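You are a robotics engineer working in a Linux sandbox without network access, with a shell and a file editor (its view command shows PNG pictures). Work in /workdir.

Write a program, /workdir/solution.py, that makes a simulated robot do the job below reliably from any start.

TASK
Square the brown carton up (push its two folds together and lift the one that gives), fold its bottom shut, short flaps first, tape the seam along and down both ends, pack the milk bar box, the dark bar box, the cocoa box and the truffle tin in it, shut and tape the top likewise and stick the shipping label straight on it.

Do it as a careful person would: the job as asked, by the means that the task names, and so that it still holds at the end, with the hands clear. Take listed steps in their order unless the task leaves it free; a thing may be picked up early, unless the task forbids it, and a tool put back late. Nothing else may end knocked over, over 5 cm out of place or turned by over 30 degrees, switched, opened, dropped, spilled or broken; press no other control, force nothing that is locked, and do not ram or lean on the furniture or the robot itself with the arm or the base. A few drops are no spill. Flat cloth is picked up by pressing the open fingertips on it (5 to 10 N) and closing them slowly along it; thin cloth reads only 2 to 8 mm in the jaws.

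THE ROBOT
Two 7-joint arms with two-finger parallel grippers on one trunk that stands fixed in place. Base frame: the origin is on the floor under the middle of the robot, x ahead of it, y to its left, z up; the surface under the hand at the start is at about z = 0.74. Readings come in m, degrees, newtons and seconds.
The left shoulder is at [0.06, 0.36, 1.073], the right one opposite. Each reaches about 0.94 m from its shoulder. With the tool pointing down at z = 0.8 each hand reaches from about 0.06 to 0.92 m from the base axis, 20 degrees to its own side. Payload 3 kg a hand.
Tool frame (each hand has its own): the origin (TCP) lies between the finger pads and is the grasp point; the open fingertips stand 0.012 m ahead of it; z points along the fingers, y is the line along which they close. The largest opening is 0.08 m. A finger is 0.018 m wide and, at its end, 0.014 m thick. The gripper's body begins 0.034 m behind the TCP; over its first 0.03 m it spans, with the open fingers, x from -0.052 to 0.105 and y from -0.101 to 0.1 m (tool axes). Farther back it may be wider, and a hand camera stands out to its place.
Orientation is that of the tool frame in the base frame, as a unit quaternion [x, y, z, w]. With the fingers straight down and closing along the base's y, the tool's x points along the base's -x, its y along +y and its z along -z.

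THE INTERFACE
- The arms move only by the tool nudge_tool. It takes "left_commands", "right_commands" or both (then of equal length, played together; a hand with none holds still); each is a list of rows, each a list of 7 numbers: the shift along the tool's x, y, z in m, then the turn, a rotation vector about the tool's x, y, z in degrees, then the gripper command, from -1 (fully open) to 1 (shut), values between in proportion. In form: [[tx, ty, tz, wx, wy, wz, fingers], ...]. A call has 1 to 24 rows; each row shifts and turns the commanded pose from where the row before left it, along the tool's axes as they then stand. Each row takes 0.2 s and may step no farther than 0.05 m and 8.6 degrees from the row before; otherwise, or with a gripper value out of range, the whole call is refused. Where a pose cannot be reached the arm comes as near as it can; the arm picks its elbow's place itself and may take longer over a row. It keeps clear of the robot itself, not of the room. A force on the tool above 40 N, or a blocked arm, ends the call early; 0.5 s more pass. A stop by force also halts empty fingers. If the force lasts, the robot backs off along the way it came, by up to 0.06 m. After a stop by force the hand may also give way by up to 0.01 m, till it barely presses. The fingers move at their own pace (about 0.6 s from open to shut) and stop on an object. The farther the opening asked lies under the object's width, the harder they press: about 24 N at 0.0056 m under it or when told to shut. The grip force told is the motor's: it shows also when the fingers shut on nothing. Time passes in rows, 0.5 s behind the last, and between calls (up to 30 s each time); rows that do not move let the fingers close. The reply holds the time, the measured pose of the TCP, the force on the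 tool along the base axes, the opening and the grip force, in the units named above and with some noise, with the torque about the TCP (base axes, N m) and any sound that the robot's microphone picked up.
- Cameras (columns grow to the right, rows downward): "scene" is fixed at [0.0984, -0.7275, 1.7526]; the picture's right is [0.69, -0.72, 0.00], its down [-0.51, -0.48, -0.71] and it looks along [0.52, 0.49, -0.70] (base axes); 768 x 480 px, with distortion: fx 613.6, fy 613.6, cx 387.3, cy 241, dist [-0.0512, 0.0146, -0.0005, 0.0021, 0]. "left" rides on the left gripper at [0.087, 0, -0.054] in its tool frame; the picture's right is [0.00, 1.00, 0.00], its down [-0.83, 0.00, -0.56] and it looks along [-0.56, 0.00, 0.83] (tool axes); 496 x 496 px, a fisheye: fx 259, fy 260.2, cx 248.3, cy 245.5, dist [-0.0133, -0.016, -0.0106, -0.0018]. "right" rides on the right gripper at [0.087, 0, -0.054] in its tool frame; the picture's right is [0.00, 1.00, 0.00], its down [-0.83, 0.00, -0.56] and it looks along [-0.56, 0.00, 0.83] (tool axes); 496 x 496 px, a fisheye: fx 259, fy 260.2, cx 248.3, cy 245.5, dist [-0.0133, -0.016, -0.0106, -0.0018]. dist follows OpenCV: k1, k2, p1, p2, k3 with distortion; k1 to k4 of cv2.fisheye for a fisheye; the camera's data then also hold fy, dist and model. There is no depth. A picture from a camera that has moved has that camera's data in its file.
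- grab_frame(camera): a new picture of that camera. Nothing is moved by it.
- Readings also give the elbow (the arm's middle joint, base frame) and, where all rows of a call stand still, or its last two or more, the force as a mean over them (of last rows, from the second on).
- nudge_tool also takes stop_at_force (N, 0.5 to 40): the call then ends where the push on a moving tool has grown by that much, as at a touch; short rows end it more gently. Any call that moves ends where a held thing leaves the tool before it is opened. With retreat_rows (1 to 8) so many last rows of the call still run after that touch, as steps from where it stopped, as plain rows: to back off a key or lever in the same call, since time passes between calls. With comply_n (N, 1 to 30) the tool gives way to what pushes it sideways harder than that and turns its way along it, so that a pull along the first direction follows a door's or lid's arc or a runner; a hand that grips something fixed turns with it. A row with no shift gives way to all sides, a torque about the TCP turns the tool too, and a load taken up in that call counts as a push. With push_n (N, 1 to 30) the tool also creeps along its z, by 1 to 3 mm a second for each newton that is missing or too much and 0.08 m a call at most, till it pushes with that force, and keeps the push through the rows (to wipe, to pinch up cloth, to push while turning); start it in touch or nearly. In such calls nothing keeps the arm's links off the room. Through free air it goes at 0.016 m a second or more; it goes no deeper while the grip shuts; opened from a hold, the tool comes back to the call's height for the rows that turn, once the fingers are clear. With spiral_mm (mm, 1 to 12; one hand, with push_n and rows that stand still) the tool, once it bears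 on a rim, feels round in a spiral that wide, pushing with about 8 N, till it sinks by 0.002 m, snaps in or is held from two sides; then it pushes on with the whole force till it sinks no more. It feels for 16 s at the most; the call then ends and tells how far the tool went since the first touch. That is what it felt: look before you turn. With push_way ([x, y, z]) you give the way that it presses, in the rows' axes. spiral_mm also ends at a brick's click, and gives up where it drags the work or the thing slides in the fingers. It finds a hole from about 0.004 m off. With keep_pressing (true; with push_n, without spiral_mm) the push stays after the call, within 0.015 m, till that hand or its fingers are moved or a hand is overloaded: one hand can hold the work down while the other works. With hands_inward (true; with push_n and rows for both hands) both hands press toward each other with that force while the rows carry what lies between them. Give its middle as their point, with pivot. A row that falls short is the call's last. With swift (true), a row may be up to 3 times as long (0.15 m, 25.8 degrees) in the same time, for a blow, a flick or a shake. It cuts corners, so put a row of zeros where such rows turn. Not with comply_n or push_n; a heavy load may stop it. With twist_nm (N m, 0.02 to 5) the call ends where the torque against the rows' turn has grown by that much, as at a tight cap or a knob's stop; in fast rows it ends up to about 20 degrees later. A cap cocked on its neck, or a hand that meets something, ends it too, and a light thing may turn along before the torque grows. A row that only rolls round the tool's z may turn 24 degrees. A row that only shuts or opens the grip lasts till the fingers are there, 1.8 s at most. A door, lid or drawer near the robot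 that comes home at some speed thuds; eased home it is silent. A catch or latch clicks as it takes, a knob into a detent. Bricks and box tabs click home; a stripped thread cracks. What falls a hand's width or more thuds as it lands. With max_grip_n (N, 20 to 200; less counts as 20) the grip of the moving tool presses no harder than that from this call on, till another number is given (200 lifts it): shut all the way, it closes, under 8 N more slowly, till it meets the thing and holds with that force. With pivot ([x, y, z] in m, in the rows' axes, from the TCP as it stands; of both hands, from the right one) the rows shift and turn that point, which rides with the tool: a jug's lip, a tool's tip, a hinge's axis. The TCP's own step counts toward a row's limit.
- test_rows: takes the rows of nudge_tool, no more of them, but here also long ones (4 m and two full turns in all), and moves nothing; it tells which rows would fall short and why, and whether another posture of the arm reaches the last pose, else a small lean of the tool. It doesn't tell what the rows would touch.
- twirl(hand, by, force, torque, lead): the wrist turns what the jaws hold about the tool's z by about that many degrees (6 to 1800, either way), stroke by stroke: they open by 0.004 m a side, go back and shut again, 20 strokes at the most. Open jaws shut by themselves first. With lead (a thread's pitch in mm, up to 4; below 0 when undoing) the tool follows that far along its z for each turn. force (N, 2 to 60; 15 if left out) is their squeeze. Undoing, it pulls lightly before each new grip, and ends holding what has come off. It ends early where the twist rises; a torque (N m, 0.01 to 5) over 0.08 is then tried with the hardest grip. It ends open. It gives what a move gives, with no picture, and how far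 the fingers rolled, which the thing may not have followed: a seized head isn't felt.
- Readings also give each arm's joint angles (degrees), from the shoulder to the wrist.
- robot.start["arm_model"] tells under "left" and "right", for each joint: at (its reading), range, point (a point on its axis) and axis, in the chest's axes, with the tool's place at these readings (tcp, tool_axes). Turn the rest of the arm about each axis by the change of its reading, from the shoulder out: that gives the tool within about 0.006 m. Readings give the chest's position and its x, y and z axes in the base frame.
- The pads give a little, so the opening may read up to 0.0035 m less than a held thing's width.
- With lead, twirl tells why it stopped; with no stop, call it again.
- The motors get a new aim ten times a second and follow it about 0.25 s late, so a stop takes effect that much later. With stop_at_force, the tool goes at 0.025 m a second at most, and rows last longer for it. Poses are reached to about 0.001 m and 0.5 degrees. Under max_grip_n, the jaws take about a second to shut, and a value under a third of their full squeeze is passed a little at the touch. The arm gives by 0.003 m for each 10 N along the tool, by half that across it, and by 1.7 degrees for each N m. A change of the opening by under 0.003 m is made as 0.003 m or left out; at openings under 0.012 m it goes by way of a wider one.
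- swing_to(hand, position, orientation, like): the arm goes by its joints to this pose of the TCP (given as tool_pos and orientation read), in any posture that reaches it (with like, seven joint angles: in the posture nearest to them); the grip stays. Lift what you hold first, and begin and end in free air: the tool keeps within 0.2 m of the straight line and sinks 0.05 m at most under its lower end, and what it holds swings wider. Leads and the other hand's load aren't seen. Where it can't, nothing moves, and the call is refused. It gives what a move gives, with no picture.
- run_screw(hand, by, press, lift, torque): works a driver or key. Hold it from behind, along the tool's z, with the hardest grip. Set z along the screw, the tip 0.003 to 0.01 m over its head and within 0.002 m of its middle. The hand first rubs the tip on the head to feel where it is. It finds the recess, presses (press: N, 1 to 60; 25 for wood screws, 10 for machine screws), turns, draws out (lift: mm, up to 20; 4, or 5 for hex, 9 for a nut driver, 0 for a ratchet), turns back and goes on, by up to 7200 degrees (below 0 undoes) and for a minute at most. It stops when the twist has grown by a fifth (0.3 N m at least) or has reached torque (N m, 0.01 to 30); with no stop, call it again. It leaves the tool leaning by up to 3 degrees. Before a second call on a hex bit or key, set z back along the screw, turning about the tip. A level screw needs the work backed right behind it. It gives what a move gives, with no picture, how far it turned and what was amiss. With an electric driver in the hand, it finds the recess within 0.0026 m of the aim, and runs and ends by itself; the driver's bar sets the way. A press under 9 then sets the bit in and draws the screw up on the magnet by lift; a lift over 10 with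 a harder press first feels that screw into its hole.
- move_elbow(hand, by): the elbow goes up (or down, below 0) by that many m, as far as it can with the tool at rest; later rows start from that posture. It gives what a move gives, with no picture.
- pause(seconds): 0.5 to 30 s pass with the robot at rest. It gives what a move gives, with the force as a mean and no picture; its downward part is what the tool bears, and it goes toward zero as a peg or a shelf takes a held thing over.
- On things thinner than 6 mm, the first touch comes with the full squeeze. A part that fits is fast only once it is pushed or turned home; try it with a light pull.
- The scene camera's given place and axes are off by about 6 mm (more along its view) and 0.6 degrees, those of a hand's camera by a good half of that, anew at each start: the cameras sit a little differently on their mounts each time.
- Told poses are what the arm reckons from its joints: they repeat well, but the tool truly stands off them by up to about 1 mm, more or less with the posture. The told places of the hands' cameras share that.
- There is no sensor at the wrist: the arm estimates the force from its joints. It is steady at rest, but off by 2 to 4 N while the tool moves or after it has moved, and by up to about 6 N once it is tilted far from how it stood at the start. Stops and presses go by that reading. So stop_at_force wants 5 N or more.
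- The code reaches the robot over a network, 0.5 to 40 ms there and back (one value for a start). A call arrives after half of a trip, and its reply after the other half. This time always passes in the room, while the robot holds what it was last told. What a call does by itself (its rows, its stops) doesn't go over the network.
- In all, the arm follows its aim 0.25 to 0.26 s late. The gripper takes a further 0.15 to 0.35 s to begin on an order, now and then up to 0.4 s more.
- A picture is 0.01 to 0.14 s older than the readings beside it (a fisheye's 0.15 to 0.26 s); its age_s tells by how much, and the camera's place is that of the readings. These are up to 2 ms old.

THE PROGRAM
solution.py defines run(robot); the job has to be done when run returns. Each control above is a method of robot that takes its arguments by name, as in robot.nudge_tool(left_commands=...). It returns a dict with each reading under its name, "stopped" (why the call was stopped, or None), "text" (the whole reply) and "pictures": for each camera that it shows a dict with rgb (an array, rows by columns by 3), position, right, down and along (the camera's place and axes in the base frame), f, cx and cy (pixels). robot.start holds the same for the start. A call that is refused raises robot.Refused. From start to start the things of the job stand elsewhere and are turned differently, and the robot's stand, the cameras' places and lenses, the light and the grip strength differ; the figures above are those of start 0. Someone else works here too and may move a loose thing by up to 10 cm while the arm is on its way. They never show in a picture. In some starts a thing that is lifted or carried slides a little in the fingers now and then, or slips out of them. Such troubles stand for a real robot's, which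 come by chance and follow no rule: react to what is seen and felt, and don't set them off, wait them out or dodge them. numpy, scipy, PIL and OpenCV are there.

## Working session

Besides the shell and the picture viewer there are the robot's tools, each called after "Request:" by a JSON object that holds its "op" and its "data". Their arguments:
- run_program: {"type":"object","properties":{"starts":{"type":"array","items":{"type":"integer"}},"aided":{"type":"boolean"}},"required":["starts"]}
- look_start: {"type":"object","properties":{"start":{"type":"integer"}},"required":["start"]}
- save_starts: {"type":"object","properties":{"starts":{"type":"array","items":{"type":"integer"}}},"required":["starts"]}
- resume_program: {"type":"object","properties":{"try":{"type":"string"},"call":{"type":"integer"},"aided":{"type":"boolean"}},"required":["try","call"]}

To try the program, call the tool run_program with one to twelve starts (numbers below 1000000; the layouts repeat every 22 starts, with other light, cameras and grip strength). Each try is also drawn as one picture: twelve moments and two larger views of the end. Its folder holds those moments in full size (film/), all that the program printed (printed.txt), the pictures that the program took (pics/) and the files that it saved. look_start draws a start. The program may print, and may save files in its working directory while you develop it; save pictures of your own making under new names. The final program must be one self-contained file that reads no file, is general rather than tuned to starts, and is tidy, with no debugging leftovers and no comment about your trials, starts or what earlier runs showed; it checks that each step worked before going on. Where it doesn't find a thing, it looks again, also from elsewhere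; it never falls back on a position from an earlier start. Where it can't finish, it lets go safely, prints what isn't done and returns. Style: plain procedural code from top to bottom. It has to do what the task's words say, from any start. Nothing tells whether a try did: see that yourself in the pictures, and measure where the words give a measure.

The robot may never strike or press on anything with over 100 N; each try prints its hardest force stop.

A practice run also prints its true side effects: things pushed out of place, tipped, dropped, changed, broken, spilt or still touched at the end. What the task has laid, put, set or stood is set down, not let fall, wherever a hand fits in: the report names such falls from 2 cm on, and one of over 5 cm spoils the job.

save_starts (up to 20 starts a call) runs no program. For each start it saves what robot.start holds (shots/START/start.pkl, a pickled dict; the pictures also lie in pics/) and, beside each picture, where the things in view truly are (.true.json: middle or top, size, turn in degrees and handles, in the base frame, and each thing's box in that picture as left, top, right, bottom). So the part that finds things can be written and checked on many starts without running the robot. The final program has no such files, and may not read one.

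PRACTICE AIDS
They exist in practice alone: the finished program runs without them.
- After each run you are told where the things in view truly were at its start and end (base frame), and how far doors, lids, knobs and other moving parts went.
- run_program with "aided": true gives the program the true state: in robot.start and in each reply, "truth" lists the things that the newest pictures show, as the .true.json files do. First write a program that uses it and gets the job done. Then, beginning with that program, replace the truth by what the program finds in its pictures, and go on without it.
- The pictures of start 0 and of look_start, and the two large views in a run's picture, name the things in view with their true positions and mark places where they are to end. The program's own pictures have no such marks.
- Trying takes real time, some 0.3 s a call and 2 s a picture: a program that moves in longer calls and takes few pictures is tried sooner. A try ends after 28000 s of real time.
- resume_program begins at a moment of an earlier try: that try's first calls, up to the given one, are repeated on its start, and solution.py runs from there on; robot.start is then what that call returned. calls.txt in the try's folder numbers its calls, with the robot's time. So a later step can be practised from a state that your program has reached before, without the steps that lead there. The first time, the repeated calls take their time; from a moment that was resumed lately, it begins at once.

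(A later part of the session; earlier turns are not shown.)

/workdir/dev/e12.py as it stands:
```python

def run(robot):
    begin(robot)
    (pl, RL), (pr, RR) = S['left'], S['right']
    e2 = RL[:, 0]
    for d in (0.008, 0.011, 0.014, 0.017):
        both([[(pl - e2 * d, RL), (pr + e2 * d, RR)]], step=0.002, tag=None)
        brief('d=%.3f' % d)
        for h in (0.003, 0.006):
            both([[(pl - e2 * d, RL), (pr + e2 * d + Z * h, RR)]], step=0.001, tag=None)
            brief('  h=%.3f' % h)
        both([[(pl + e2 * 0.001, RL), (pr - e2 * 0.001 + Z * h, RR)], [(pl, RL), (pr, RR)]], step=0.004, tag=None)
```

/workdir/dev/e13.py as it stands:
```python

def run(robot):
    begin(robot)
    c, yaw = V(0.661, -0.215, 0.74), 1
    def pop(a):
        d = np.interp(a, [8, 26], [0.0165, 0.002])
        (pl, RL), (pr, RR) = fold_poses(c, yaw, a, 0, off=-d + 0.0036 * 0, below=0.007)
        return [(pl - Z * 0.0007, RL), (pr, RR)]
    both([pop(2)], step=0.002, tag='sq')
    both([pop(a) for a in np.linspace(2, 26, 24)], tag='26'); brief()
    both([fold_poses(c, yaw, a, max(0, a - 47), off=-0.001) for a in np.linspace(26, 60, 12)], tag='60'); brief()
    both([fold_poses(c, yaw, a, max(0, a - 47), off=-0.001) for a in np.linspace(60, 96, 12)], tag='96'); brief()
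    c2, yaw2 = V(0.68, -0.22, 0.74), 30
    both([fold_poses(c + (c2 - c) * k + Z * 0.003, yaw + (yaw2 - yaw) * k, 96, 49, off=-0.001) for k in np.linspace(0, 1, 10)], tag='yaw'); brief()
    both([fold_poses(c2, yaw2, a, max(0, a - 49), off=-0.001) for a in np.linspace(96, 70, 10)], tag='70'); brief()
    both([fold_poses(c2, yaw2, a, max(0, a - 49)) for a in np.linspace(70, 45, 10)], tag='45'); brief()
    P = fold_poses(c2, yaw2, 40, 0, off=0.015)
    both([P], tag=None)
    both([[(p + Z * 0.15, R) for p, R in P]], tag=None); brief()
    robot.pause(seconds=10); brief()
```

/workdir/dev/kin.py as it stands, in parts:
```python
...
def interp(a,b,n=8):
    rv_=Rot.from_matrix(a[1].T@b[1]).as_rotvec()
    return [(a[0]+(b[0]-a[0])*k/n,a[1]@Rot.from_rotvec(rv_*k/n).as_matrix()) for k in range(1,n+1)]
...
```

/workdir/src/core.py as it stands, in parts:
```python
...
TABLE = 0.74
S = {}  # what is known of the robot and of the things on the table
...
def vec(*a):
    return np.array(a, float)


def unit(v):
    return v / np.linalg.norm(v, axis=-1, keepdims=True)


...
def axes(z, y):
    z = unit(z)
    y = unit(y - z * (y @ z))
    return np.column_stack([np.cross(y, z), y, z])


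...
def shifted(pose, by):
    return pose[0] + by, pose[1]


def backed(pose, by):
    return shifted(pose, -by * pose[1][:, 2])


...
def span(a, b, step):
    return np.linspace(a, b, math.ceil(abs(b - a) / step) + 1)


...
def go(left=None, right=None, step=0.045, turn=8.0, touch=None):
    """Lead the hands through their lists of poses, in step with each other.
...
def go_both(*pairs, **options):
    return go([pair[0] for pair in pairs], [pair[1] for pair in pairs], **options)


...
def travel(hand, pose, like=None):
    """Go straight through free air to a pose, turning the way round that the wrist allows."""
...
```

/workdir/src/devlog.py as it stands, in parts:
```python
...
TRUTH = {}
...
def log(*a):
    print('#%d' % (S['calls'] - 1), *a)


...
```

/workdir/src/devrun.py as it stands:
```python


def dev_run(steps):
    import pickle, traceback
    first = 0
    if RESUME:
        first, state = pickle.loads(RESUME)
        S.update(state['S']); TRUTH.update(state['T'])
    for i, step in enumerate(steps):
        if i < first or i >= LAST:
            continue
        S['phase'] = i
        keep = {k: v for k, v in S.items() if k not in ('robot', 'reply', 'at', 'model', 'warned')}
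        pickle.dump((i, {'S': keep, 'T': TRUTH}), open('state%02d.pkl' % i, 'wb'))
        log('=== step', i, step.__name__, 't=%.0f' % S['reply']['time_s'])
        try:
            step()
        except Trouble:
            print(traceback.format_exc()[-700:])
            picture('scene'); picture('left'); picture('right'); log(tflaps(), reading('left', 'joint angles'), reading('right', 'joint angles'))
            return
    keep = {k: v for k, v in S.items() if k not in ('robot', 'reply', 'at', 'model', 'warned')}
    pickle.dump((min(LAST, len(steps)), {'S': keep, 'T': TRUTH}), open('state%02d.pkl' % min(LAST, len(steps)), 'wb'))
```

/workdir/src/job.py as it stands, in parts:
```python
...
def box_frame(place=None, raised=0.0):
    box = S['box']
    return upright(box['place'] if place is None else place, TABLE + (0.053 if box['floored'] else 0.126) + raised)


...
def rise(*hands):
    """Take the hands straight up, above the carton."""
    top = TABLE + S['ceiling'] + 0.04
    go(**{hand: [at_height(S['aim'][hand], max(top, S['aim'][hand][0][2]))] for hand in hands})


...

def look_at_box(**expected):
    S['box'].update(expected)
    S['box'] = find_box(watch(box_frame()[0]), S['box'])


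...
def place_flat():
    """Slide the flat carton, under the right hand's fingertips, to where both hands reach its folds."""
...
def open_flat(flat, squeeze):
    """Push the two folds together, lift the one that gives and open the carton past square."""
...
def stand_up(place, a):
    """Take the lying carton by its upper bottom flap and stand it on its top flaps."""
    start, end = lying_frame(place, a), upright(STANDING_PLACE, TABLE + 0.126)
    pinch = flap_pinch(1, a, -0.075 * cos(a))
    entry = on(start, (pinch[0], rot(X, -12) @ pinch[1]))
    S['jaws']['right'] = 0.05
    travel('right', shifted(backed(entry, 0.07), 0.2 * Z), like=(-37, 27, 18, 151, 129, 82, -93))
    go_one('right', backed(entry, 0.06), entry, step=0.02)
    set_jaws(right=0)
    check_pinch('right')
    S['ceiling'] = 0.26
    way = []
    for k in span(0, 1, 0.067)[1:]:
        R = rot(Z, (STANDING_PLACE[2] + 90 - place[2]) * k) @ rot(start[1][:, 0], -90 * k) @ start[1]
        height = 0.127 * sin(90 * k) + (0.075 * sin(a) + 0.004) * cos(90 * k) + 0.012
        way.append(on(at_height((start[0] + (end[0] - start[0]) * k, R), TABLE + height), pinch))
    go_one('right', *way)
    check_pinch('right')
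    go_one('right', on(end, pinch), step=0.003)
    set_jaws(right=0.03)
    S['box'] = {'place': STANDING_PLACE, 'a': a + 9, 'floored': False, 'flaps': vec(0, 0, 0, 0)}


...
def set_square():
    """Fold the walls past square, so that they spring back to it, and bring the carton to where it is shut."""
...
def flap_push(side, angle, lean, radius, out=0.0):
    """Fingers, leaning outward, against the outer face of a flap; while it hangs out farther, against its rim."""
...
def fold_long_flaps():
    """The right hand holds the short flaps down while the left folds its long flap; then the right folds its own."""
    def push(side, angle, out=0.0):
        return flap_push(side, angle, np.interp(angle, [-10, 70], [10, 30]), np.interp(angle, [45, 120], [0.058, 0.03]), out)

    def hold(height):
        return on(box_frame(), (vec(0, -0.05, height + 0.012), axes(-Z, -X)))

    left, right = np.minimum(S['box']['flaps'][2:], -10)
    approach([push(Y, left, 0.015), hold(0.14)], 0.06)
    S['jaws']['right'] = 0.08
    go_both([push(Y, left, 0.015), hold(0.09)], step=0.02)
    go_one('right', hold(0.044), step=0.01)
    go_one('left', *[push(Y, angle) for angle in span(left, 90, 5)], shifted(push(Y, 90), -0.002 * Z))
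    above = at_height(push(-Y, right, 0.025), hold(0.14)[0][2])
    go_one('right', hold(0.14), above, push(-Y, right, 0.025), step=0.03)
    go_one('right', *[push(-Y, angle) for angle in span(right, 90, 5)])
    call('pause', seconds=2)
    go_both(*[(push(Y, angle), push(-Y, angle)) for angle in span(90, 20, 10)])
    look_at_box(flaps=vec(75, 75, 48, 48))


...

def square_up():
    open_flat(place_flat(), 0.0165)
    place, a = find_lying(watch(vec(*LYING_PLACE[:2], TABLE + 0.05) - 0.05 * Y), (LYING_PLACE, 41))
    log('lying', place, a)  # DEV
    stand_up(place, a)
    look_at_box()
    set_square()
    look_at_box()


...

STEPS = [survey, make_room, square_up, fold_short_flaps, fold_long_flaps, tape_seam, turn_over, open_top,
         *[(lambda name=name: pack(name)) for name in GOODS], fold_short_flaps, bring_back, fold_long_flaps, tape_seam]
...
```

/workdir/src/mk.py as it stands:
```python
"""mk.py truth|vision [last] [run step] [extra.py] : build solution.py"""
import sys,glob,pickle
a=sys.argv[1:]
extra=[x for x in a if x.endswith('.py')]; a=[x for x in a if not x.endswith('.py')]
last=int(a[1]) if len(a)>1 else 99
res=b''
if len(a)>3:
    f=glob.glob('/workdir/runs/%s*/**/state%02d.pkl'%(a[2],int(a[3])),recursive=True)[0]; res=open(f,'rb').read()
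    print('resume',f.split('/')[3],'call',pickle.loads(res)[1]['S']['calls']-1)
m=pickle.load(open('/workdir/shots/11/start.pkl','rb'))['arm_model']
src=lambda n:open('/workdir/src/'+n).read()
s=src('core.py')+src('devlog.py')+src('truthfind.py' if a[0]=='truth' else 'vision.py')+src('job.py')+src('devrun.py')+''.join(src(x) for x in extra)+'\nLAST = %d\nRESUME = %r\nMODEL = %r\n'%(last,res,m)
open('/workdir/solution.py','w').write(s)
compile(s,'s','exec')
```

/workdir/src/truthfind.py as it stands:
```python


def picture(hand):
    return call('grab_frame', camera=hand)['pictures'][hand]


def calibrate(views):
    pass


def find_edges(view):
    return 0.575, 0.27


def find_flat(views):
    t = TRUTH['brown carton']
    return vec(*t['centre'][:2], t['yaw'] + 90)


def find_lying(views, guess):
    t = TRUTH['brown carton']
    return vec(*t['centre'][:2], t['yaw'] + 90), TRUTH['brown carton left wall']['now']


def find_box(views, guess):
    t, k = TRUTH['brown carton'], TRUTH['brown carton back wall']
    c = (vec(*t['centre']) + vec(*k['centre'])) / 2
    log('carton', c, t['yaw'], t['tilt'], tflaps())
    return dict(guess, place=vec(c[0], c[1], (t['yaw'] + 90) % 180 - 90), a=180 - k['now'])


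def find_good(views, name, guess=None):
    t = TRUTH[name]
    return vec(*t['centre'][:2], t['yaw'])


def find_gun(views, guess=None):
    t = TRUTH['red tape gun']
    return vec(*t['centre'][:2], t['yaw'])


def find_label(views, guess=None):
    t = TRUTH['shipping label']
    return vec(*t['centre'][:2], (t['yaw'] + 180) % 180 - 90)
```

View /workdir/runs/046_start3/film.png

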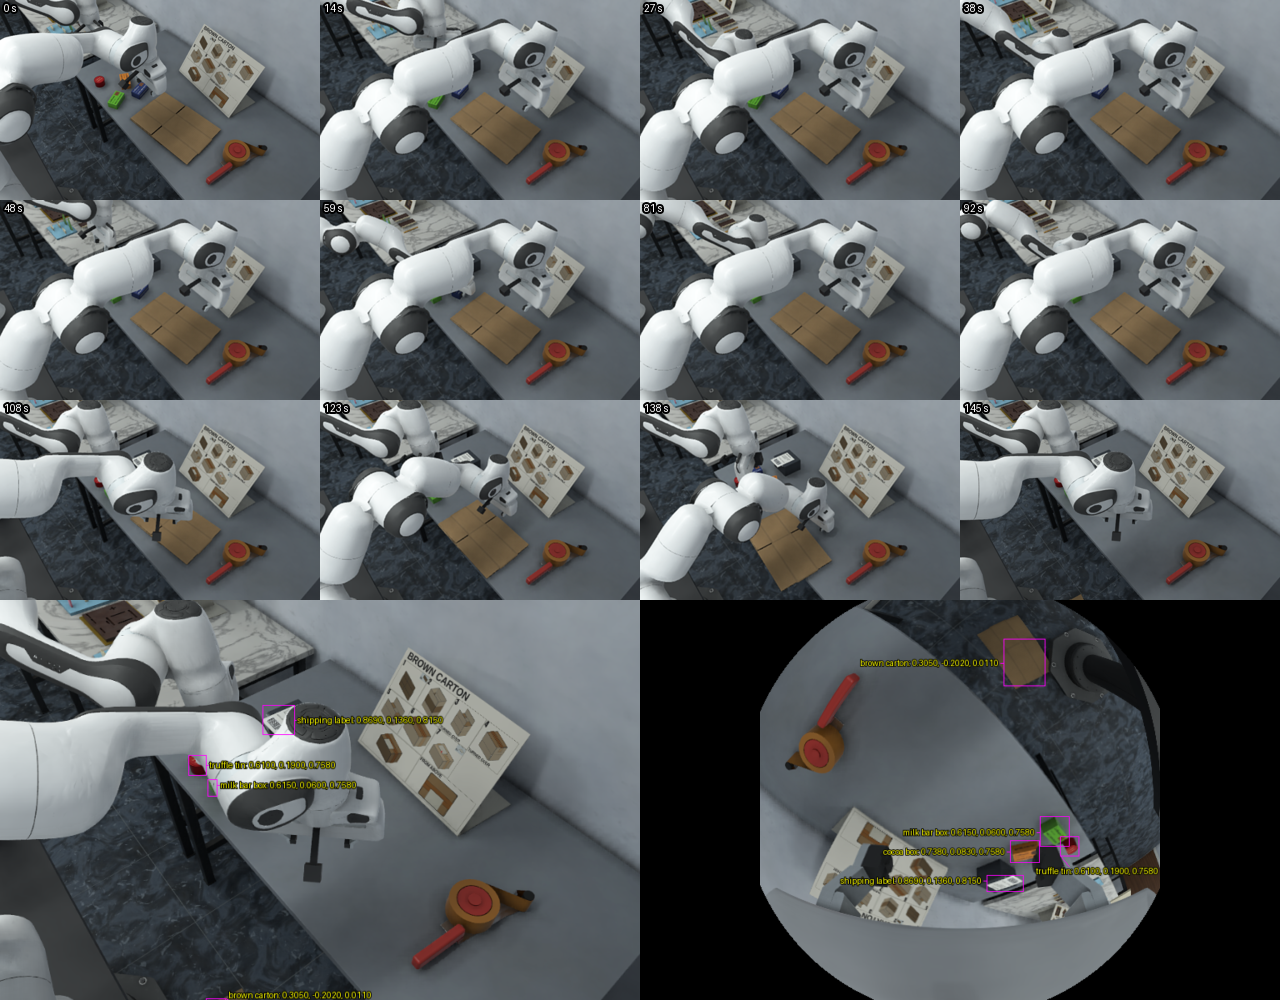

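```bash
cd /workdir; sed -n 66,96p runs/046_start3/calls.txt | cut -c1-260; grep -n "def drag" -A25 dev/lib0.py dev/e13.py dev/e12.py | head -80
```

```text
66 107.9 s grab_frame
67 108.0 s grab_frame
68 110.5 s nudge_tool
69 111.7 s nudge_tool
70 113.1 s nudge_tool
71 115.8 s nudge_tool
72 117.0 s nudge_tool
73 117.7 s nudge_tool
74 119.9 s nudge_tool
75 119.9 s grab_frame
76 119.9 s grab_frame
77 122.5 s nudge_tool
78 123.8 s nudge_tool
79 125.3 s nudge_tool
80 128.0 s nudge_tool
81 129.3 s nudge_tool
82 130.0 s nudge_tool
83 132.2 s nudge_tool
84 132.2 s grab_frame
85 132.3 s grab_frame
86 134.7 s nudge_tool
87 136.0 s nudge_tool
88 137.6 s nudge_tool
89 140.3 s nudge_tool
90 141.6 s nudge_tool
91 142.3 s nudge_tool
92 144.5 s nudge_tool
93 144.5 s grab_frame
94 144.5 s grab_frame
95 144.6 s grab_frame
96 144.6 s grab_frame
```

```bash
cd /workdir; grep -n "def see" -A22 dev/lib0.py; grep -n "truth" dev/lib0.py; ls runs/046_start3/pics | tail -30; cat runs/046_start3/pics/*right.true.json 2>/dev/null | head -c 600
```

```text
249:def see(tag='', cam='scene'):
250-    look(cam); flaps(tag)
251-
252-
253-def work(xy, psi, up=False):
254-    return V(xy[0], xy[1], 0.74 + (0.053 if up else 0.126)), rot(Z, psi)
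255-
256-
257-def flap_push(n, th, r, lean, slide=0.0):
258-    n = np.asarray(n, float)
259-    hinge = n * 0.112 + Z * 0.047 if abs(n[0]) > 0.5 else n * 0.0767 + Z * 0.051
260-    th, lean = math.radians(th), math.radians(lean)
261-    d, m = -math.sin(th) * n + math.cos(th) * Z, math.cos(th) * n + math.sin(th) * Z
262-    z, x = -math.cos(lean) * Z - math.sin(lean) * n, math.cos(lean) * n - math.sin(lean) * Z
263-    tip = hinge + r * d + m * (0.0018 + 0.009 * abs(x @ m))
264-    if th < 0:
265-        tip += x * max(0, 0.009 - (tip - hinge - 0.075 * d - 0.0018 * m) @ x)
266-    return tip - z * 0.012 + np.cross(Z, n) * slide, np.column_stack([x, np.cross(z, x), z])
267-
268-
269-def push_pose(n, th, lean, r0=0.056, r1=0.045, slide=0.0):
270-    """finger side against the outer face of the flap whose outward normal is n, th = fold angle"""
271-    n = np.asarray(n, float)
37:    for t in r.get('truth', []) or []:
38:        S['truth'][t['name']] = t
39:    if r.get('truth'):
40:        S['fresh'] = [t['name'] for t in r['truth']]
46:    S['truth'] = {}
132:    print(tag, 'ANG', ' '.join('%s=%.0f' % (''.join(w[0] for w in n.split()[2:]).upper() if 'back' not in n else 'K' + ''.join(w[0] for w in n.split()[3:]).upper(), t['now']) for n, t in sorted(S['truth'].items()) if 'now' in t and n in fresh),
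133:          [(S['truth'][n]['centre'], S['truth'][n]['yaw'], S['truth'][n]['tilt']) for n in ('brown carton', 'red tape gun') if n in fresh])
192:    print(tag, 'ANG', ' '.join('%s=%.0f' % (sh(n), t['now']) for n, t in sorted(S['truth'].items()) if 'now' in t and n in fresh),
193:          [(S['truth'][n]['centre'], S['truth'][n]['yaw'], S['truth'][n]['tilt']) for n in ('brown carton', 'red tape gun') if n in fresh])
209:    T = S['truth']; f = S['fresh']
242:    T = S['truth']; f = S['fresh']
334:    T = S['truth']['brown carton']
045_left.json
045_left.png
060_left.json
060_left.png
064_left.json
064_left.png
078_left.json
078_left.png
083_left.json
083_left.png
084_right.json
084_right.png
093_left.json
093_left.png
094_right.json
094_right.png
104_left.json
104_left.png
105_right.json
105_right.png
114_left.json
114_left.png
115_right.json
115_right.png
116_scene.json
116_scene.png
117_left.json
117_left.png
118_right.json
118_right.png
```

```bash
cd /workdir; python3 - <<'E'
s=open('src/truthfind.py').read()
s=s.replace('''    t = TRUTH['brown carton']
    return vec(*t['centre'][:2], t['yaw'] + 90)


def find_lying''','''    l, k = vec(*fresh('brown carton left wall')['centre']), vec(*fresh('brown carton back wall')['centre'])
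    d = unit((l - k)[:2])
    return vec(*(k[:2] + d * 0.1499), math.degrees(math.atan2(-d[0], d[1])))


def fresh(name):
    if S['reply']['time_s'] - TRUTH[name]['t'] > 12:
        log('STALE', name)
    return TRUTH[name]


def find_lying''')
s=s.replace("t = TRUTH['brown carton']\n    return vec(*t['centre'][:2], t['yaw'] + 90), ","t = fresh('brown carton')\n    return vec(*t['centre'][:2], t['yaw'] + 90), ")
s=s.replace("TRUTH['brown carton'], TRUTH['brown carton back wall']","fresh('brown carton'), fresh('brown carton back wall')")
s=s.replace("t = TRUTH[name]","t = fresh(name)")
open('src/truthfind.py','w').write(s)
E
python3 src/mk.py truth 99 046 2
```

```text
resume 046_start3 call 62
```

Request:
{"op": "resume_program", "data": {"try": "046_start3", "call": 62, "aided": true}}

```text
start 3: the program ran to its end; ended at 170 s after 39 calls; force stops 0; side effects: pk carton back bottom is still touched; picture: runs/047_start3/film.png
truly, at the start (base frame, m): brown carton middle [0.738, -0.21, 0.742], turned -83.0 degrees; milk bar box middle [0.61, 0.017, 0.758], turned 29.0 degrees; brown carton inside top [0.694, -0.216, 0.818], turned -83.0 degrees; dark bar box middle [0.746, -0.005, 0.758], turned 20.0 degrees; cocoa box middle [0.723, 0.105, 0.758], turned -116.0 degrees; truffle tin middle [0.61, 0.19, 0.758], turned 12.0 degrees; shipping label middle [0.869, 0.136, 0.815], turned -94.0 degrees; brown carton left bottom flap middle [0.649, -0.186, 0.748], turned to 0.0 degrees (shut 90.0, open 0.0); brown carton front bottom flap middle [0.65, -0.222, 0.742], turned to 0.0 degrees (shut 90.0, open 0.0); brown carton left wall middle [0.734, -0.176, 0.748], turned to 2.0 degrees (shut 90.0, open 0.0); brown carton back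 bottom flap middle [0.669, -0.37, 0.751], turned to 0.0 degrees (shut 90.0, open 0.0); brown carton back wall middle [0.757, -0.359, 0.751], turned to 178.0 degrees (shut 90.0, open 0.0); brown carton right bottom flap middle [0.677, -0.405, 0.744], turned to -0.0 degrees (shut 90.0, open 0.0); brown carton left top flap middle [0.818, -0.165, 0.748], turned to 0.0 degrees (shut 90.0, open 0.0); brown carton right wall middle [0.762, -0.394, 0.744], turned to 2.0 degrees (shut 90.0, open 0.0); brown carton front top flap middle [0.826, -0.199, 0.742], turned to 0.0 degrees (shut 90.0, open 0.0)
truly, at the end (base frame, m): brown carton middle [0.618, -0.243, 0.847], turned -51.0 degrees; milk bar box middle [0.615, 0.06, 0.758], turned 89.0 degrees; brown carton inside top [0.647, -0.219, 0.928], turned -51.0 degrees; dark bar box middle [0.714, 0.206, 0.758], turned -10.0 degrees; cocoa box middle [0.738, 0.083, 0.758], turned 154.0 degrees; truffle tin middle [0.61, 0.19, 0.758], turned 12.0 degrees; shipping label middle [0.869, 0.136, 0.815], turned -94.0 degrees; brown carton back bottom flap middle [0.714, -0.283, 0.991], turned to -0.8 degrees (shut 90.0, open 0.0); brown carton left bottom flap middle [0.579, -0.19, 0.952], turned to 0.0 degrees (shut 90.0, open 0.0); brown carton back wall middle [0.754, -0.252, 0.918], turned to 128.2 degrees (shut 90.0, open 0.0); brown carton front bottom flap middle [0.578, -0.274, 0.921], turned to 0.1 degrees (shut 90.0, open 0.0); brown carton right bottom flap middle [0.717, -0.365, 0.953], turned to -0.0 degrees (shut 90.0, open 0.0); brown carton left wall middle [0.617, -0.16, 0.882], turned to 51.8 degrees (shut 90.0, open 0.0); brown carton right wall middle [0.755, -0.335, 0.883], turned to 51.8 degrees (shut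 90.0, open 0.0); brown carton back top flap middle [0.794, -0.221, 0.844], turned to 0.0 degrees (shut 90.0, open 0.0); brown carton left top flap middle [0.655, -0.13, 0.812], turned to -0.2 degrees (shut 90.0, open 0.0)
truly, parts that move: brown carton left bottom flap turns from 90 (shut) to 0 (open) degrees: 0 at the start, 0 to 0 on the way, 0 at the end; brown carton front bottom flap turns from 90 (shut) to 0 (open) degrees: 0 at the start, 0 to 0.1 on the way, 0.1 at the end; brown carton left wall turns from 90 (shut) to 0 (open) degrees: 2 at the start, 2 to 96.4 on the way, 51.8 at the end; brown carton back bottom flap turns from 90 (shut) to 0 (open) degrees: 0 at the start, -7.4 to 0 on the way, -0.8 at the end; brown carton back wall turns from 90 (shut) to 0 (open) degrees: 178 at the start, 83.7 to 178 on the way, 128.2 at the end; brown carton right bottom flap turns from 90 (shut) to 0 (open) degrees: -0 at the start, -0 to -0 on the way, -0 at the end; brown carton left top flap turns from 90 (shut) to 0 (open) degrees: 0 at the start, -0.2 to 0 on the way, -0.2 at the end; brown carton right wall turns from 90 (shut) to 0 (open) degrees: 2 at the start, 2 to 96.3 on the way, 51.8 at the end
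#62 === step 2 square_up t=103
#67 flat [ 0.738 -0.21   7.164]
   #70 >> stopped in row 1 (right hand): the force on the tool changed by as much as was asked; the commanded pose now lies on the row's line, as far along as t
#76 flat [ 0.661 -0.214 -0.   ]
#92 lying [ 0.679 -0.221 30.   ] 41.8
   #97 >> right hand out of reach, approached as far as the arm can: row 10 (row 10: the arm would meet the other arm; short by 0.009 m and 4.0 degrees)
   #98 >> right hand out of reach, approached as far as the arm can: row 1 (row 1: the arm would meet the other arm; short by 0.012 m and 5.0 degrees)
Traceback (most recent call last):
  File "solution.py", line 1010, in dev_run
    step()
    ~~~~^^
  File "solution.py", line 971, in square_up
    stand_up(place, a)
    ~~~~~~~~^^^^^^^^^^
  File "solution.py", line 455, in stand_up
    go_one('right', *way)
    ~~~~~~^^^^^^^^^^^^^^^
  File "solution.py", line 187, in go_one
    return go(**{hand: way}, **options)
  File "solution.py", line 182, in go
    return go(**rest, step=step, turn=turn, touch=touch) if stations[row:] else True
           ~~^^^^^^^^^^^^^^^^^^^^^^^^^^^^^^^^^^^^^^^^^^^
  File "solution.py", line 180, in go
    raise Trouble('a pose is out of reach')
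<run_path>.Trouble: a pose is out of reach

#101 KB=-1 KT=0 FB=0 LB=0 LT=-0 LW=52 RB=-0 [47.8 17.9 -2.5 94.6  1.  59.8 -0.2] [-14.4   8.1  25.5 127.7  40.6  19.3  25.1]
```

```bash
cd /workdir; python3 - <<'E'
s=open('src/job.py').read()
s=s.replace('''def look_at_box(**expected):''','''def stand_by(hand):
    """Take a hand out of the other's way."""
    rise(hand)
    travel(hand, (vec(0.5, 0.4 if hand == 'left' else -0.45, 1.08), axes(-Z, Y)))


def look_at_box(**expected):''')
s=s.replace('''    S['jaws']['right'] = 0.05
    travel('right', shifted(backed(entry''','''    stand_by('left')
    S['jaws']['right'] = 0.05
    travel('right', shifted(backed(entry''')
s=s.replace('''def square_up():
    open_flat(place_flat(), 0.0165)
''','''def pop_open():
    open_flat(place_flat(), 0.0165)


def square_up():
''')
s=s.replace('''    stand_up(place, a)
    look_at_box()
    set_square()''','''    stand_up(place, a)
    look_at_box()


def square():
    set_square()''')
s=s.replace("make_room, square_up, fold_short","make_room, pop_open, square_up, square, fold_short")
open('src/job.py','w').write(s)
E
python3 src/mk.py truth 99 046 2
```

```text
resume 046_start3 call 62
```

Request:
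{"op": "resume_program", "data": {"try": "046_start3", "call": 62, "aided": true}}

```text
start 3: the program ran to its end; ended at 286 s after 92 calls; force stops 0; side effects: none; picture: runs/048_start3/film.png
truly, at the start (base frame, m): brown carton middle [0.738, -0.21, 0.742], turned -83.0 degrees; milk bar box middle [0.61, 0.017, 0.758], turned 29.0 degrees; brown carton inside top [0.694, -0.216, 0.818], turned -83.0 degrees; dark bar box middle [0.746, -0.005, 0.758], turned 20.0 degrees; cocoa box middle [0.723, 0.105, 0.758], turned -116.0 degrees; truffle tin middle [0.61, 0.19, 0.758], turned 12.0 degrees; shipping label middle [0.869, 0.136, 0.815], turned -94.0 degrees; brown carton left bottom flap middle [0.649, -0.186, 0.748], turned to 0.0 degrees (shut 90.0, open 0.0); brown carton front bottom flap middle [0.65, -0.222, 0.742], turned to 0.0 degrees (shut 90.0, open 0.0); brown carton left wall middle [0.734, -0.176, 0.748], turned to 2.0 degrees (shut 90.0, open 0.0); brown carton back bottom flap middle [0.669, -0.37, 0.751], turned to 0.0 degrees (shut 90.0, open 0.0); brown carton back wall middle [0.757, -0.359, 0.751], turned to 178.0 degrees (shut 90.0, open 0.0); brown carton right bottom flap middle [0.677, -0.405, 0.744], turned to -0.0 degrees (shut 90.0, open 0.0); brown carton left top flap middle [0.818, -0.165, 0.748], turned to 0.0 degrees (shut 90.0, open 0.0); brown carton right wall middle [0.762, -0.394, 0.744], turned to 2.0 degrees (shut 90.0, open 0.0); brown carton front top flap middle [0.826, -0.199, 0.742], turned to 0.0 degrees (shut 90.0, open 0.0)
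truly, at the end (base frame, m): brown carton middle [0.655, -0.274, 0.866], turned -17.0 degrees; milk bar box middle [0.615, 0.06, 0.758], turned 89.0 degrees; dark bar box middle [0.714, 0.206, 0.758], turned -10.0 degrees; cocoa box middle [0.738, 0.083, 0.758], turned 154.0 degrees; truffle tin middle [0.61, 0.19, 0.758], turned 12.0 degrees; shipping label middle [0.869, 0.136, 0.815], turned -94.0 degrees; brown carton back bottom flap middle [0.697, -0.156, 0.943], turned to 47.8 degrees (shut 90.0, open 0.0); brown carton front bottom flap middle [0.663, -0.248, 0.944], turned to 45.8 degrees (shut 90.0, open 0.0); brown carton right bottom flap middle [0.751, -0.222, 0.914], turned to 88.6 degrees (shut 90.0, open 0.0); brown carton left bottom flap middle [0.609, -0.182, 0.914], turned to 88.6 degrees (shut 90.0, open 0.0); brown carton back wall middle [0.705, -0.129, 0.866], turned to 92.5 degrees (shut 90.0, open 0.0); brown carton left wall middle [0.573, -0.169, 0.866], turned to 87.5 degrees (shut 90.0, open 0.0); brown carton back top flap middle [0.705, -0.13, 0.778], turned to 1.7 degrees (shut 90.0, open 0.0); brown carton front top flap middle [0.655, -0.274, 0.778], turned to 1.3 degrees (shut 90.0, open 0.0); brown carton right top flap middle [0.787, -0.234, 0.782], turned to 0.2 degrees (shut 90.0, open 0.0); brown carton left top flap middle [0.573, -0.169, 0.782], turned to -0.1 degrees (shut 90.0, open 0.0)
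truly, parts that move: brown carton left bottom flap turns from 90 (shut) to 0 (open) degrees: 0 at the start, 0 to 122.8 on the way, 88.6 at the end; brown carton front bottom flap turns from 90 (shut) to 0 (open) degrees: 0 at the start, -61.2 to 84.2 on the way, 45.8 at the end; brown carton left wall turns from 90 (shut) to 0 (open) degrees: 2 at the start, 2 to 134.1 on the way, 87.5 at the end; brown carton back bottom flap turns from 90 (shut) to 0 (open) degrees: 0 at the start, -61.3 to 82.9 on the way, 47.8 at the end; brown carton back wall turns from 90 (shut) to 0 (open) degrees: 178 at the start, 45.9 to 178 on the way, 92.5 at the end; brown carton right bottom flap turns from 90 (shut) to 0 (open) degrees: -0 at the start, -0 to 130 on the way, 88.6 at the end; brown carton left top flap turns from 90 (shut) to 0 (open) degrees: 0 at the start, -0.1 to 0 on the way, -0.1 at the end; brown carton right wall turns from 90 (shut) to 0 (open) degrees: 2 at the start, 2 to 134.1 on the way, 87.5 at the end
#62 === step 2 pop_open t=103
#67 flat [ 0.738 -0.21   7.164]
   #70 >> stopped in row 1 (right hand): the force on the tool changed by as much as was asked; the commanded pose now lies on the row's line, as far along as t
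#76 flat [ 0.658 -0.216  0.31 ]
#87 === step 3 square_up t=150
#92 lying [ 0.68  -0.221 30.   ] 41.6
#107 carton [ 0.67  -0.226  0.866] -45.0 90 KB=-0 KT=-0 FB=0 FT=1 LB=0 LT=-0 LW=51 RB=-0
#107 === step 4 square t=186
#127 carton [ 0.685 -0.201  0.866] -17.0 90 KB=-29 FB=-29 FT=1 LB=0 LT=-0 LW=88 RB=-0 RT=0
#127 === step 5 fold_short_flaps t=229
#139 carton [ 0.686 -0.202  0.866] -17.0 90 KB=-29 FB=-29 FT=0 LB=63 LT=-0 LW=89 RB=67
#139 === step 6 fold_long_flaps t=258
   #151 >> left hand out of reach, approached as far as the arm can: row 2 (row 2: the arm is stretched; short by 0.015 m and 0.0 degrees)
", line 563, in fold_long_flaps
    look_at_box(flaps=vec(75, 75, 48, 48))
    ~~~~~~~~~~~^^^^^^^^^^^^^^^^^^^^^^^^^^^
  File "solution.py", line 364, in look_at_box
    S['box'] = find_box(watch(box_frame()[0]), S['box'])
                        ~~~~~^^^^^^^^^^^^^^^^
  File "solution.py", line 349, in watch
    rise(*HANDS)
    ~~~~^^^^^^^^
  File "solution.py", line 344, in rise
    go(**{hand: [at_height(S['aim'][hand], max(top, S['aim'][hand][0][2]))] for hand in hands})
    ~~^^^^^^^^^^^^^^^^^^^^^^^^^^^^^^^^^^^^^^^^^^^^^^^^^^^^^^^^^^^^^^^^^^^^^^^^^^^^^^^^^^^^^^^^^
  File "solution.py", line 180, in go
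    raise Trouble('a pose is out of reach')
<run_path>.Trouble: a pose is out of reach

#154 KB=48 KT=2 FB=46 FT=1 LB=89 LT=-0 LW=88 RB=89 RT=0 [ 29.9  64.6  13.2  26.2   5.   84.1 -72.2] [ -2.9   9.8   8.3 113.   18.8  52.3 -78.6]
```

```bash
cd /workdir; python3 - <<'E'
s=open('src/job.py').read()
s=s.replace("top = TABLE + S['ceiling'] + 0.04\n    go(","top = TABLE + S['ceiling'] + 0.03\n    go(")
s=s.replace('''        return flap_push(side, angle, np.interp(angle, [-10, 70], [10, 30]), np.interp(angle, [45, 120], [0.058, 0.03]), out)
''','''        pose = flap_push(side, angle, np.interp(angle, [-10, 70], [10, 30]), np.interp(angle, [45, 120], [0.058, 0.03]), out)
        return shifted(pose, -0.025 * box_frame()[1][:, 0])
''')
s=s.replace("go_both(*[(push(Y, angle), push(-Y, angle)) for angle in span(90, 20, 10)])","go_both(*[(push(Y, angle), push(-Y, angle)) for angle in span(90, 30, 10)], (push(Y, 30, 0.04), push(-Y, 30, 0.04)))")
open('src/job.py','w').write(s)
E
python3 src/mk.py truth 99 048 6
```

```text
resume 048_start3 call 139
```

Request:
{"op": "resume_program", "data": {"try": "048_start3", "call": 139, "aided": true}}

```text
start 3: the program ran to its end; ended at 482 s after 122 calls; force stops 0; side effects: none; picture: runs/049_start3/film.png
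truly, at the start (base frame, m): brown carton middle [0.738, -0.21, 0.742], turned -83.0 degrees; milk bar box middle [0.61, 0.017, 0.758], turned 29.0 degrees; brown carton inside top [0.694, -0.216, 0.818], turned -83.0 degrees; dark bar box middle [0.746, -0.005, 0.758], turned 20.0 degrees; cocoa box middle [0.723, 0.105, 0.758], turned -116.0 degrees; truffle tin middle [0.61, 0.19, 0.758], turned 12.0 degrees; shipping label middle [0.869, 0.136, 0.815], turned -94.0 degrees; brown carton left bottom flap middle [0.649, -0.186, 0.748], turned to 0.0 degrees (shut 90.0, open 0.0); brown carton front bottom flap middle [0.65, -0.222, 0.742], turned to 0.0 degrees (shut 90.0, open 0.0); brown carton left wall middle [0.734, -0.176, 0.748], turned to 2.0 degrees (shut 90.0, open 0.0); brown carton back bottom flap middle [0.669, -0.37, 0.751], turned to 0.0 degrees (shut 90.0, open 0.0); brown carton back wall middle [0.757, -0.359, 0.751], turned to 178.0 degrees (shut 90.0, open 0.0); brown carton right bottom flap middle [0.677, -0.405, 0.744], turned to -0.0 degrees (shut 90.0, open 0.0); brown carton left top flap middle [0.818, -0.165, 0.748], turned to 0.0 degrees (shut 90.0, open 0.0); brown carton right wall middle [0.762, -0.394, 0.744], turned to 2.0 degrees (shut 90.0, open 0.0); brown carton front top flap middle [0.826, -0.199, 0.742], turned to 0.0 degrees (shut 90.0, open 0.0)
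truly, at the end (base frame, m): brown carton middle [0.607, -0.229, 0.792], turned 156.0 degrees; milk bar box middle [0.615, 0.06, 0.758], turned 89.0 degrees; brown carton inside top [0.639, -0.159, 0.748], turned 156.0 degrees; dark bar box middle [0.714, 0.206, 0.758], turned -10.0 degrees; cocoa box middle [0.738, 0.083, 0.758], turned 154.0 degrees; truffle tin middle [0.61, 0.19, 0.758], turned 12.0 degrees; shipping label middle [0.869, 0.136, 0.815], turned -94.0 degrees; brown carton left top flap middle [0.738, -0.205, 0.878], turned to -0.1 degrees (shut 90.0, open 0.0); brown carton right top flap middle [0.534, -0.112, 0.878], turned to 0.2 degrees (shut 90.0, open 0.0); brown carton back top flap middle [0.672, -0.071, 0.877], turned to -28.0 degrees (shut 90.0, open 0.0); brown carton front top flap middle [0.597, -0.251, 0.873], turned to -37.9 degrees (shut 90.0, open 0.0); brown carton left wall middle [0.738, -0.204, 0.793], turned to 87.5 degrees (shut 90.0, open 0.0); brown carton right wall middle [0.534, -0.112, 0.793], turned to 87.5 degrees (shut 90.0, open 0.0); brown carton back wall middle [0.665, -0.087, 0.793], turned to 92.5 degrees (shut 90.0, open 0.0); brown carton left bottom flap middle [0.702, -0.19, 0.746], turned to 89.7 degrees (shut 90.0, open 0.0); brown carton front bottom flap middle [0.623, -0.195, 0.742], turned to 89.9 degrees (shut 90.0, open 0.0)
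truly, parts that move: brown carton left bottom flap turns from 90 (shut) to 0 (open) degrees: 0 at the start, 0 to 122.8 on the way, 89.7 at the end; brown carton front bottom flap turns from 90 (shut) to 0 (open) degrees: 0 at the start, -61.2 to 90.2 on the way, 89.9 at the end; brown carton left wall turns from 90 (shut) to 0 (open) degrees: 2 at the start, 2 to 134.1 on the way, 87.5 at the end; brown carton back bottom flap turns from 90 (shut) to 0 (open) degrees: 0 at the start, -61.3 to 90.1 on the way, 89.9 at the end; brown carton back wall turns from 90 (shut) to 0 (open) degrees: 178 at the start, 45.9 to 178 on the way, 92.5 at the end; brown carton right bottom flap turns from 90 (shut) to 0 (open) degrees: -0 at the start, -0 to 130 on the way, 89.7 at the end; brown carton left top flap turns from 90 (shut) to 0 (open) degrees: 0 at the start, -0.1 to 0 on the way, -0.1 at the end; brown carton right wall turns from 90 (shut) to 0 (open) degrees: 2 at the start, 2 to 134.1 on the way, 87.5 at the end
r[ 0.1 -0.  -0.1] F[-1 -1  5] g60.1/0
#186   roll 0.117 press 0.0040 dp[1.1 0.7 2.7] dr[0.1 0.2 0.1] F[-1  3 -3] g22.0/32 False
#187   roll 0.138 press 0.0040 dp[1.1 0.  2.4] dr[0.2 0.1 0. ] F[-1  3 -3] g22.0/33 False
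#188   roll 0.158 press 0.0040 dp[1.7 0.8 2.5] dr[0.2 0.1 0. ] F[-1  4 -5] g22.0/33 False
#189   roll 0.179 press 0.0040 dp[1.7 0.5 2.7] dr[0.  0.1 0.1] F[ 0  3 -5] g22.0/33 False
#190   roll 0.200 press 0.0040 dp[1.6 1.  2.6] dr[0.  0.1 0.1] F[ 0  3 -4] g22.0/33 False
#191   roll 0.220 press 0.0040 dp[1.7 1.4 2.4] dr[0.  0.1 0.1] F[ 0  4 -4] g22.0/33 False
#192   roll 0.241 press 0.0040 dp[2.  1.2 2.6] dr[0.1 0.2 0.1] F[ 0  4 -6] g22.0/33 False
   #193 LIMIT right [-10, -15, 32, 170, 142, 74, -64]
#196   roll 0.280 press 0.0040 dp[1.5 2.  2.9] dr[0.1 0.2 0.2] F[-6  4 -8] g22.0/33 False
#198   roll 0.301 press 0.0060 dp[1.5 2.5 2.8] dr[0.  0.2 0.2] F[-6  4 -9] g22.0/33 False
#199   roll 0.322 press 0.0060 dp[1.7 2.4 3. ] dr[0.  0.2 0.2] F[-5  3 -8] g22.0/33 False
   #208 >> heard: snap
#208 cut 54.0 heard: snap
#224 carton [ 0.697 -0.196  0.866] -11.0 90 KB=90 KT=-1 FB=90 FT=1 LB=90 LT=-0 LW=87
#224 === step 8 turn_over t=410
#228 clamp dp[2.  5.1 0.3] dr[ 0.1 -0.1  0.1] F[1 5 0] g80.0/0 dp[ 2.6 -3.8  4.1] dr[ 0.1 -0.  -0.1] F[-2 -4 -3] g80.0/0
#240 carton [ 0.651 -0.19   0.792] 175.0 90 KB=90 KT=-1 FB=90 FT=1 LB=90 LT=-0 LW=87 RB=90 RT=0
#240 === step 9 open_top t=448
#256 carton [ 0.636 -0.158  0.792] 156.0 90 KB=90 KT=-28 FB=90 FT=-38 LT=-0 LW=88 RB=90 RT=0
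   #258 >> left hand out of reach, approached as far as the arm can: row 4 (row 4: the arm would meet the other arm; short by 0.043 m and 6.0 degrees)
e 749, in open_top
    approach(pair(-10), 0.05)
    ~~~~~~~~^^^^^^^^^^^^^^^^^
  File "solution.py", line 372, in approach
    travel(hand, at_height(pose, max(top, pose[0][2])))
    ~~~~~~^^^^^^^^^^^^^^^^^^^^^^^^^^^^^^^^^^^^^^^^^^^^^
  File "solution.py", line 207, in travel
    go_one(hand, *[(p + (pose[0] - p) * k, forward(hand, q + (goal - q) * k)[0][1]) for k in shares], pose)
    ~~~~~~^^^^^^^^^^^^^^^^^^^^^^^^^^^^^^^^^^^^^^^^^^^^^^^^^^^^^^^^^^^^^^^^^^^^^^^^^^^^^^^^^^^^^^^^^^^^^^^^^
  File "solution.py", line 187, in go_one
    return go(**{hand: way}, **options)
  File "solution.py", line 180, in go
    raise Trouble('a pose is out of reach')
<run_path>.Trouble: a pose is out of reach

#261 KB=90 KT=-28 FB=90 FT=-38 LB=90 LT=-0 LW=88 RT=0 [ 31.3  22.1  13.7 100.6  -5.1  55.7  17.8] [   0.7   29.7   15.9   92.2   -8.9   59.4 -136.8]
```

```bash
cd /workdir; head -40 runs/049_start3/printed.txt | cut -c1-260; sed -n 1,100p dev/e33.py
```

```text
#139 === step 6 fold_long_flaps t=258
#155 carton [ 0.686 -0.202  0.866] -17.0 90 KB=48 FB=46 FT=1 LB=88 LT=-0 LW=88 RB=89
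#155 === step 7 tape_seam t=292
#160 gun grip dp[-0.1  0.2  0.2] dr[-0.1  0.2 -0.2] F[1 0 0] g22.0/33
#168 hold dp[-1.3 -1.   6.5] dr[-0.4 -0.1  0.1] F[1 0 8] g30.4/1
#171 KB=90 FB=90 FT=1 LB=90 LT=-0 LW=87 RB=90 {'name': 'red tape gun', 'centre': [0.851, -0.25, 1.014], 'size': [0.307, 0.125, 0.058], 'yaw': -15.0, 'tilt': 90, 'foot_top_z': [0.851, 1.178], 'handles': [[0.816, -0.24, 1.102]], 't': 318.0} [ 0.849 -0.251  1.013
#173   roll -0.048 press 0.0090 dp[ 1.2 -0.5  1.3] dr[ 0.  -1.7 -0.3] F[ 4  3 -9] g22.0/33 False
#174   roll -0.026 press 0.0090 dp[ 1.7 -0.9  1. ] dr[ 0.1 -1.5 -0.1] F[ 3  3 -8] g22.0/33 False
#175   roll -0.006 press 0.0090 dp[ 1.6 -1.   1. ] dr[ 0.1 -1.4 -0.2] F[ 4  2 -8] g22.0/33 False
#179   roll 0.035 press 0.0040 dp[-0.2 -0.8  2.6] dr[-0.  -0.3  0.1] F[ 0  2 -5] g22.0/33 False
#180   roll 0.055 press 0.0040 dp[0.5 0.1 2.3] dr[ 0.1 -0.2 -0. ] F[ 1  2 -1] g22.0/32 False
#181   roll 0.076 press 0.0040 dp[ 0.4 -0.3  2.1] dr[ 0.1 -0.2  0.2] F[ 0  3 -1] g22.0/33 False
#182   roll 0.096 press 0.0040 dp[ 0.3 -0.1  2.1] dr[ 0.2 -0.3  0. ] F[ 0  3 -1] g22.0/33 False
#185 side hold dp[-0.2  1.2  3.9] dr[ 0.1 -0.  -0.1] F[-1 -1  5] g60.1/0
#186   roll 0.117 press 0.0040 dp[1.1 0.7 2.7] dr[0.1 0.2 0.1] F[-1  3 -3] g22.0/32 False
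#187   roll 0.138 press 0.0040 dp[1.1 0.  2.4] dr[0.2 0.1 0. ] F[-1  3 -3] g22.0/33 False
#188   roll 0.158 press 0.0040 dp[1.7 0.8 2.5] dr[0.2 0.1 0. ] F[-1  4 -5] g22.0/33 False
#189   roll 0.179 press 0.0040 dp[1.7 0.5 2.7] dr[0.  0.1 0.1] F[ 0  3 -5] g22.0/33 False
#190   roll 0.200 press 0.0040 dp[1.6 1.  2.6] dr[0.  0.1 0.1] F[ 0  3 -4] g22.0/33 False
#191   roll 0.220 press 0.0040 dp[1.7 1.4 2.4] dr[0.  0.1 0.1] F[ 0  4 -4] g22.0/33 False
#192   roll 0.241 press 0.0040 dp[2.  1.2 2.6] dr[0.1 0.2 0.1] F[ 0  4 -6] g22.0/33 False
   #193 LIMIT right [-10, -15, 32, 170, 142, 74, -64]
#196   roll 0.280 press 0.0040 dp[1.5 2.  2.9] dr[0.1 0.2 0.2] F[-6  4 -8] g22.0/33 False
#198   roll 0.301 press 0.0060 dp[1.5 2.5 2.8] dr[0.  0.2 0.2] F[-6  4 -9] g22.0/33 False
#199   roll 0.322 press 0.0060 dp[1.7 2.4 3. ] dr[0.  0.2 0.2] F[-5  3 -8] g22.0/33 False
   #208 >> heard: snap
#208 cut 54.0 heard: snap
#224 carton [ 0.697 -0.196  0.866] -11.0 90 KB=90 KT=-1 FB=90 FT=1 LB=90 LT=-0 LW=87
#224 === step 8 turn_over t=410
#228 clamp dp[2.  5.1 0.3] dr[ 0.1 -0.1  0.1] F[1 5 0] g80.0/0 dp[ 2.6 -3.8  4.1] dr[ 0.1 -0.  -0.1] F[-2 -4 -3] g80.0/0
#240 carton [ 0.651 -0.19   0.792] 175.0 90 KB=90 KT=-1 FB=90 FT=1 LB=90 LT=-0 LW=87 RB=90 RT=0
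#240 === step 9 open_top t=448
#256 carton [ 0.636 -0.158  0.792] 156.0 90 KB=90 KT=-28 FB=90 FT=-38 LT=-0 LW=88 RB=90 RT=0
   #258 >> left hand out of reach, approached as far as the arm can: row 4 (row 4: the arm would meet the other arm; short by 0.043 m and 6.0 degrees)
e 749, in open_top
    approach(pair(-10), 0.05)
    ~~~~~~~~^^^^^^^^^^^^^^^^^
  File "solution.py", line 372, in approach
    travel(hand, at_height(pose, max(top, pose[0][2])))
    ~~~~~~^^^^^^^^^^^^^^^^^^^^^^^^^^^^^^^^^^^^^^^^^^^^^

def run(robot):
    start(robot)
    F = work((0.65, -0.1693), 0, True)
    print(joints('left'), joints('right'))
    both([lifted(backed([S['left'], S['right']], 0.03), 0.08)], tag=None)
    pin = lambda b: [on(F, *long_pinch(sg, b)) for sg in (1, -1)]
    P = pin(0)
    travel('left', P[0][0] + V(0, 0.08, 0.16), P[0][1])
    travel('right', P[1][0] + V(-0.03, -0.08, 0.16), P[1][1])
    S['grip'] = {'left': gap(0.04), 'right': gap(0.04)}
    both([backed(P, 0.05)], tag=None); see()
    both([P], step=0.02, tag='in')
    S['grip'] = {'left': 1, 'right': 1}
    both([P] * 5, tag=None); see()
    both([pin(b) for b in np.linspace(0, 62, 12)], tag='bend'); see()
    both([pin(b) for b in np.linspace(62, 30, 6)], tag=None)
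    S['grip'] = {'left': gap(0.04), 'right': gap(0.04)}
    both([pin(30)] * 5 + [backed(pin(30), 0.06)], tag=None); see('open')
    S['grip'] = {'left': gap(0.05), 'right': gap(0.05)}
    def out(th, r=0.055):
        t = math.radians(th)
        return [on(F, n * (0.112 + r * math.sin(t) - 0.009 - 0.002 * math.cos(t)) + Z * (0.047 + r * math.cos(t) + 0.002 * math.sin(t) + 0.012), frame(-Z, np.cross(-Z, n))) for n in (-X, X)]
    both(fine([S['cmd']['left'], S['cmd']['right']], lifted(out(-12), 0.05)), tag='over')
    both([out(-12)], step=0.02, tag=None); see()
    t0 = -12
    for t1 in (30, 60, 85):
        both([out(t) for t in np.linspace(t0, t1, 8)], tag=None); see(t1); t0 = t1
    both([out(t) for t in np.linspace(t0, 30, 6)] + [lifted(out(30), 0.06)], tag=None); see('off')
```

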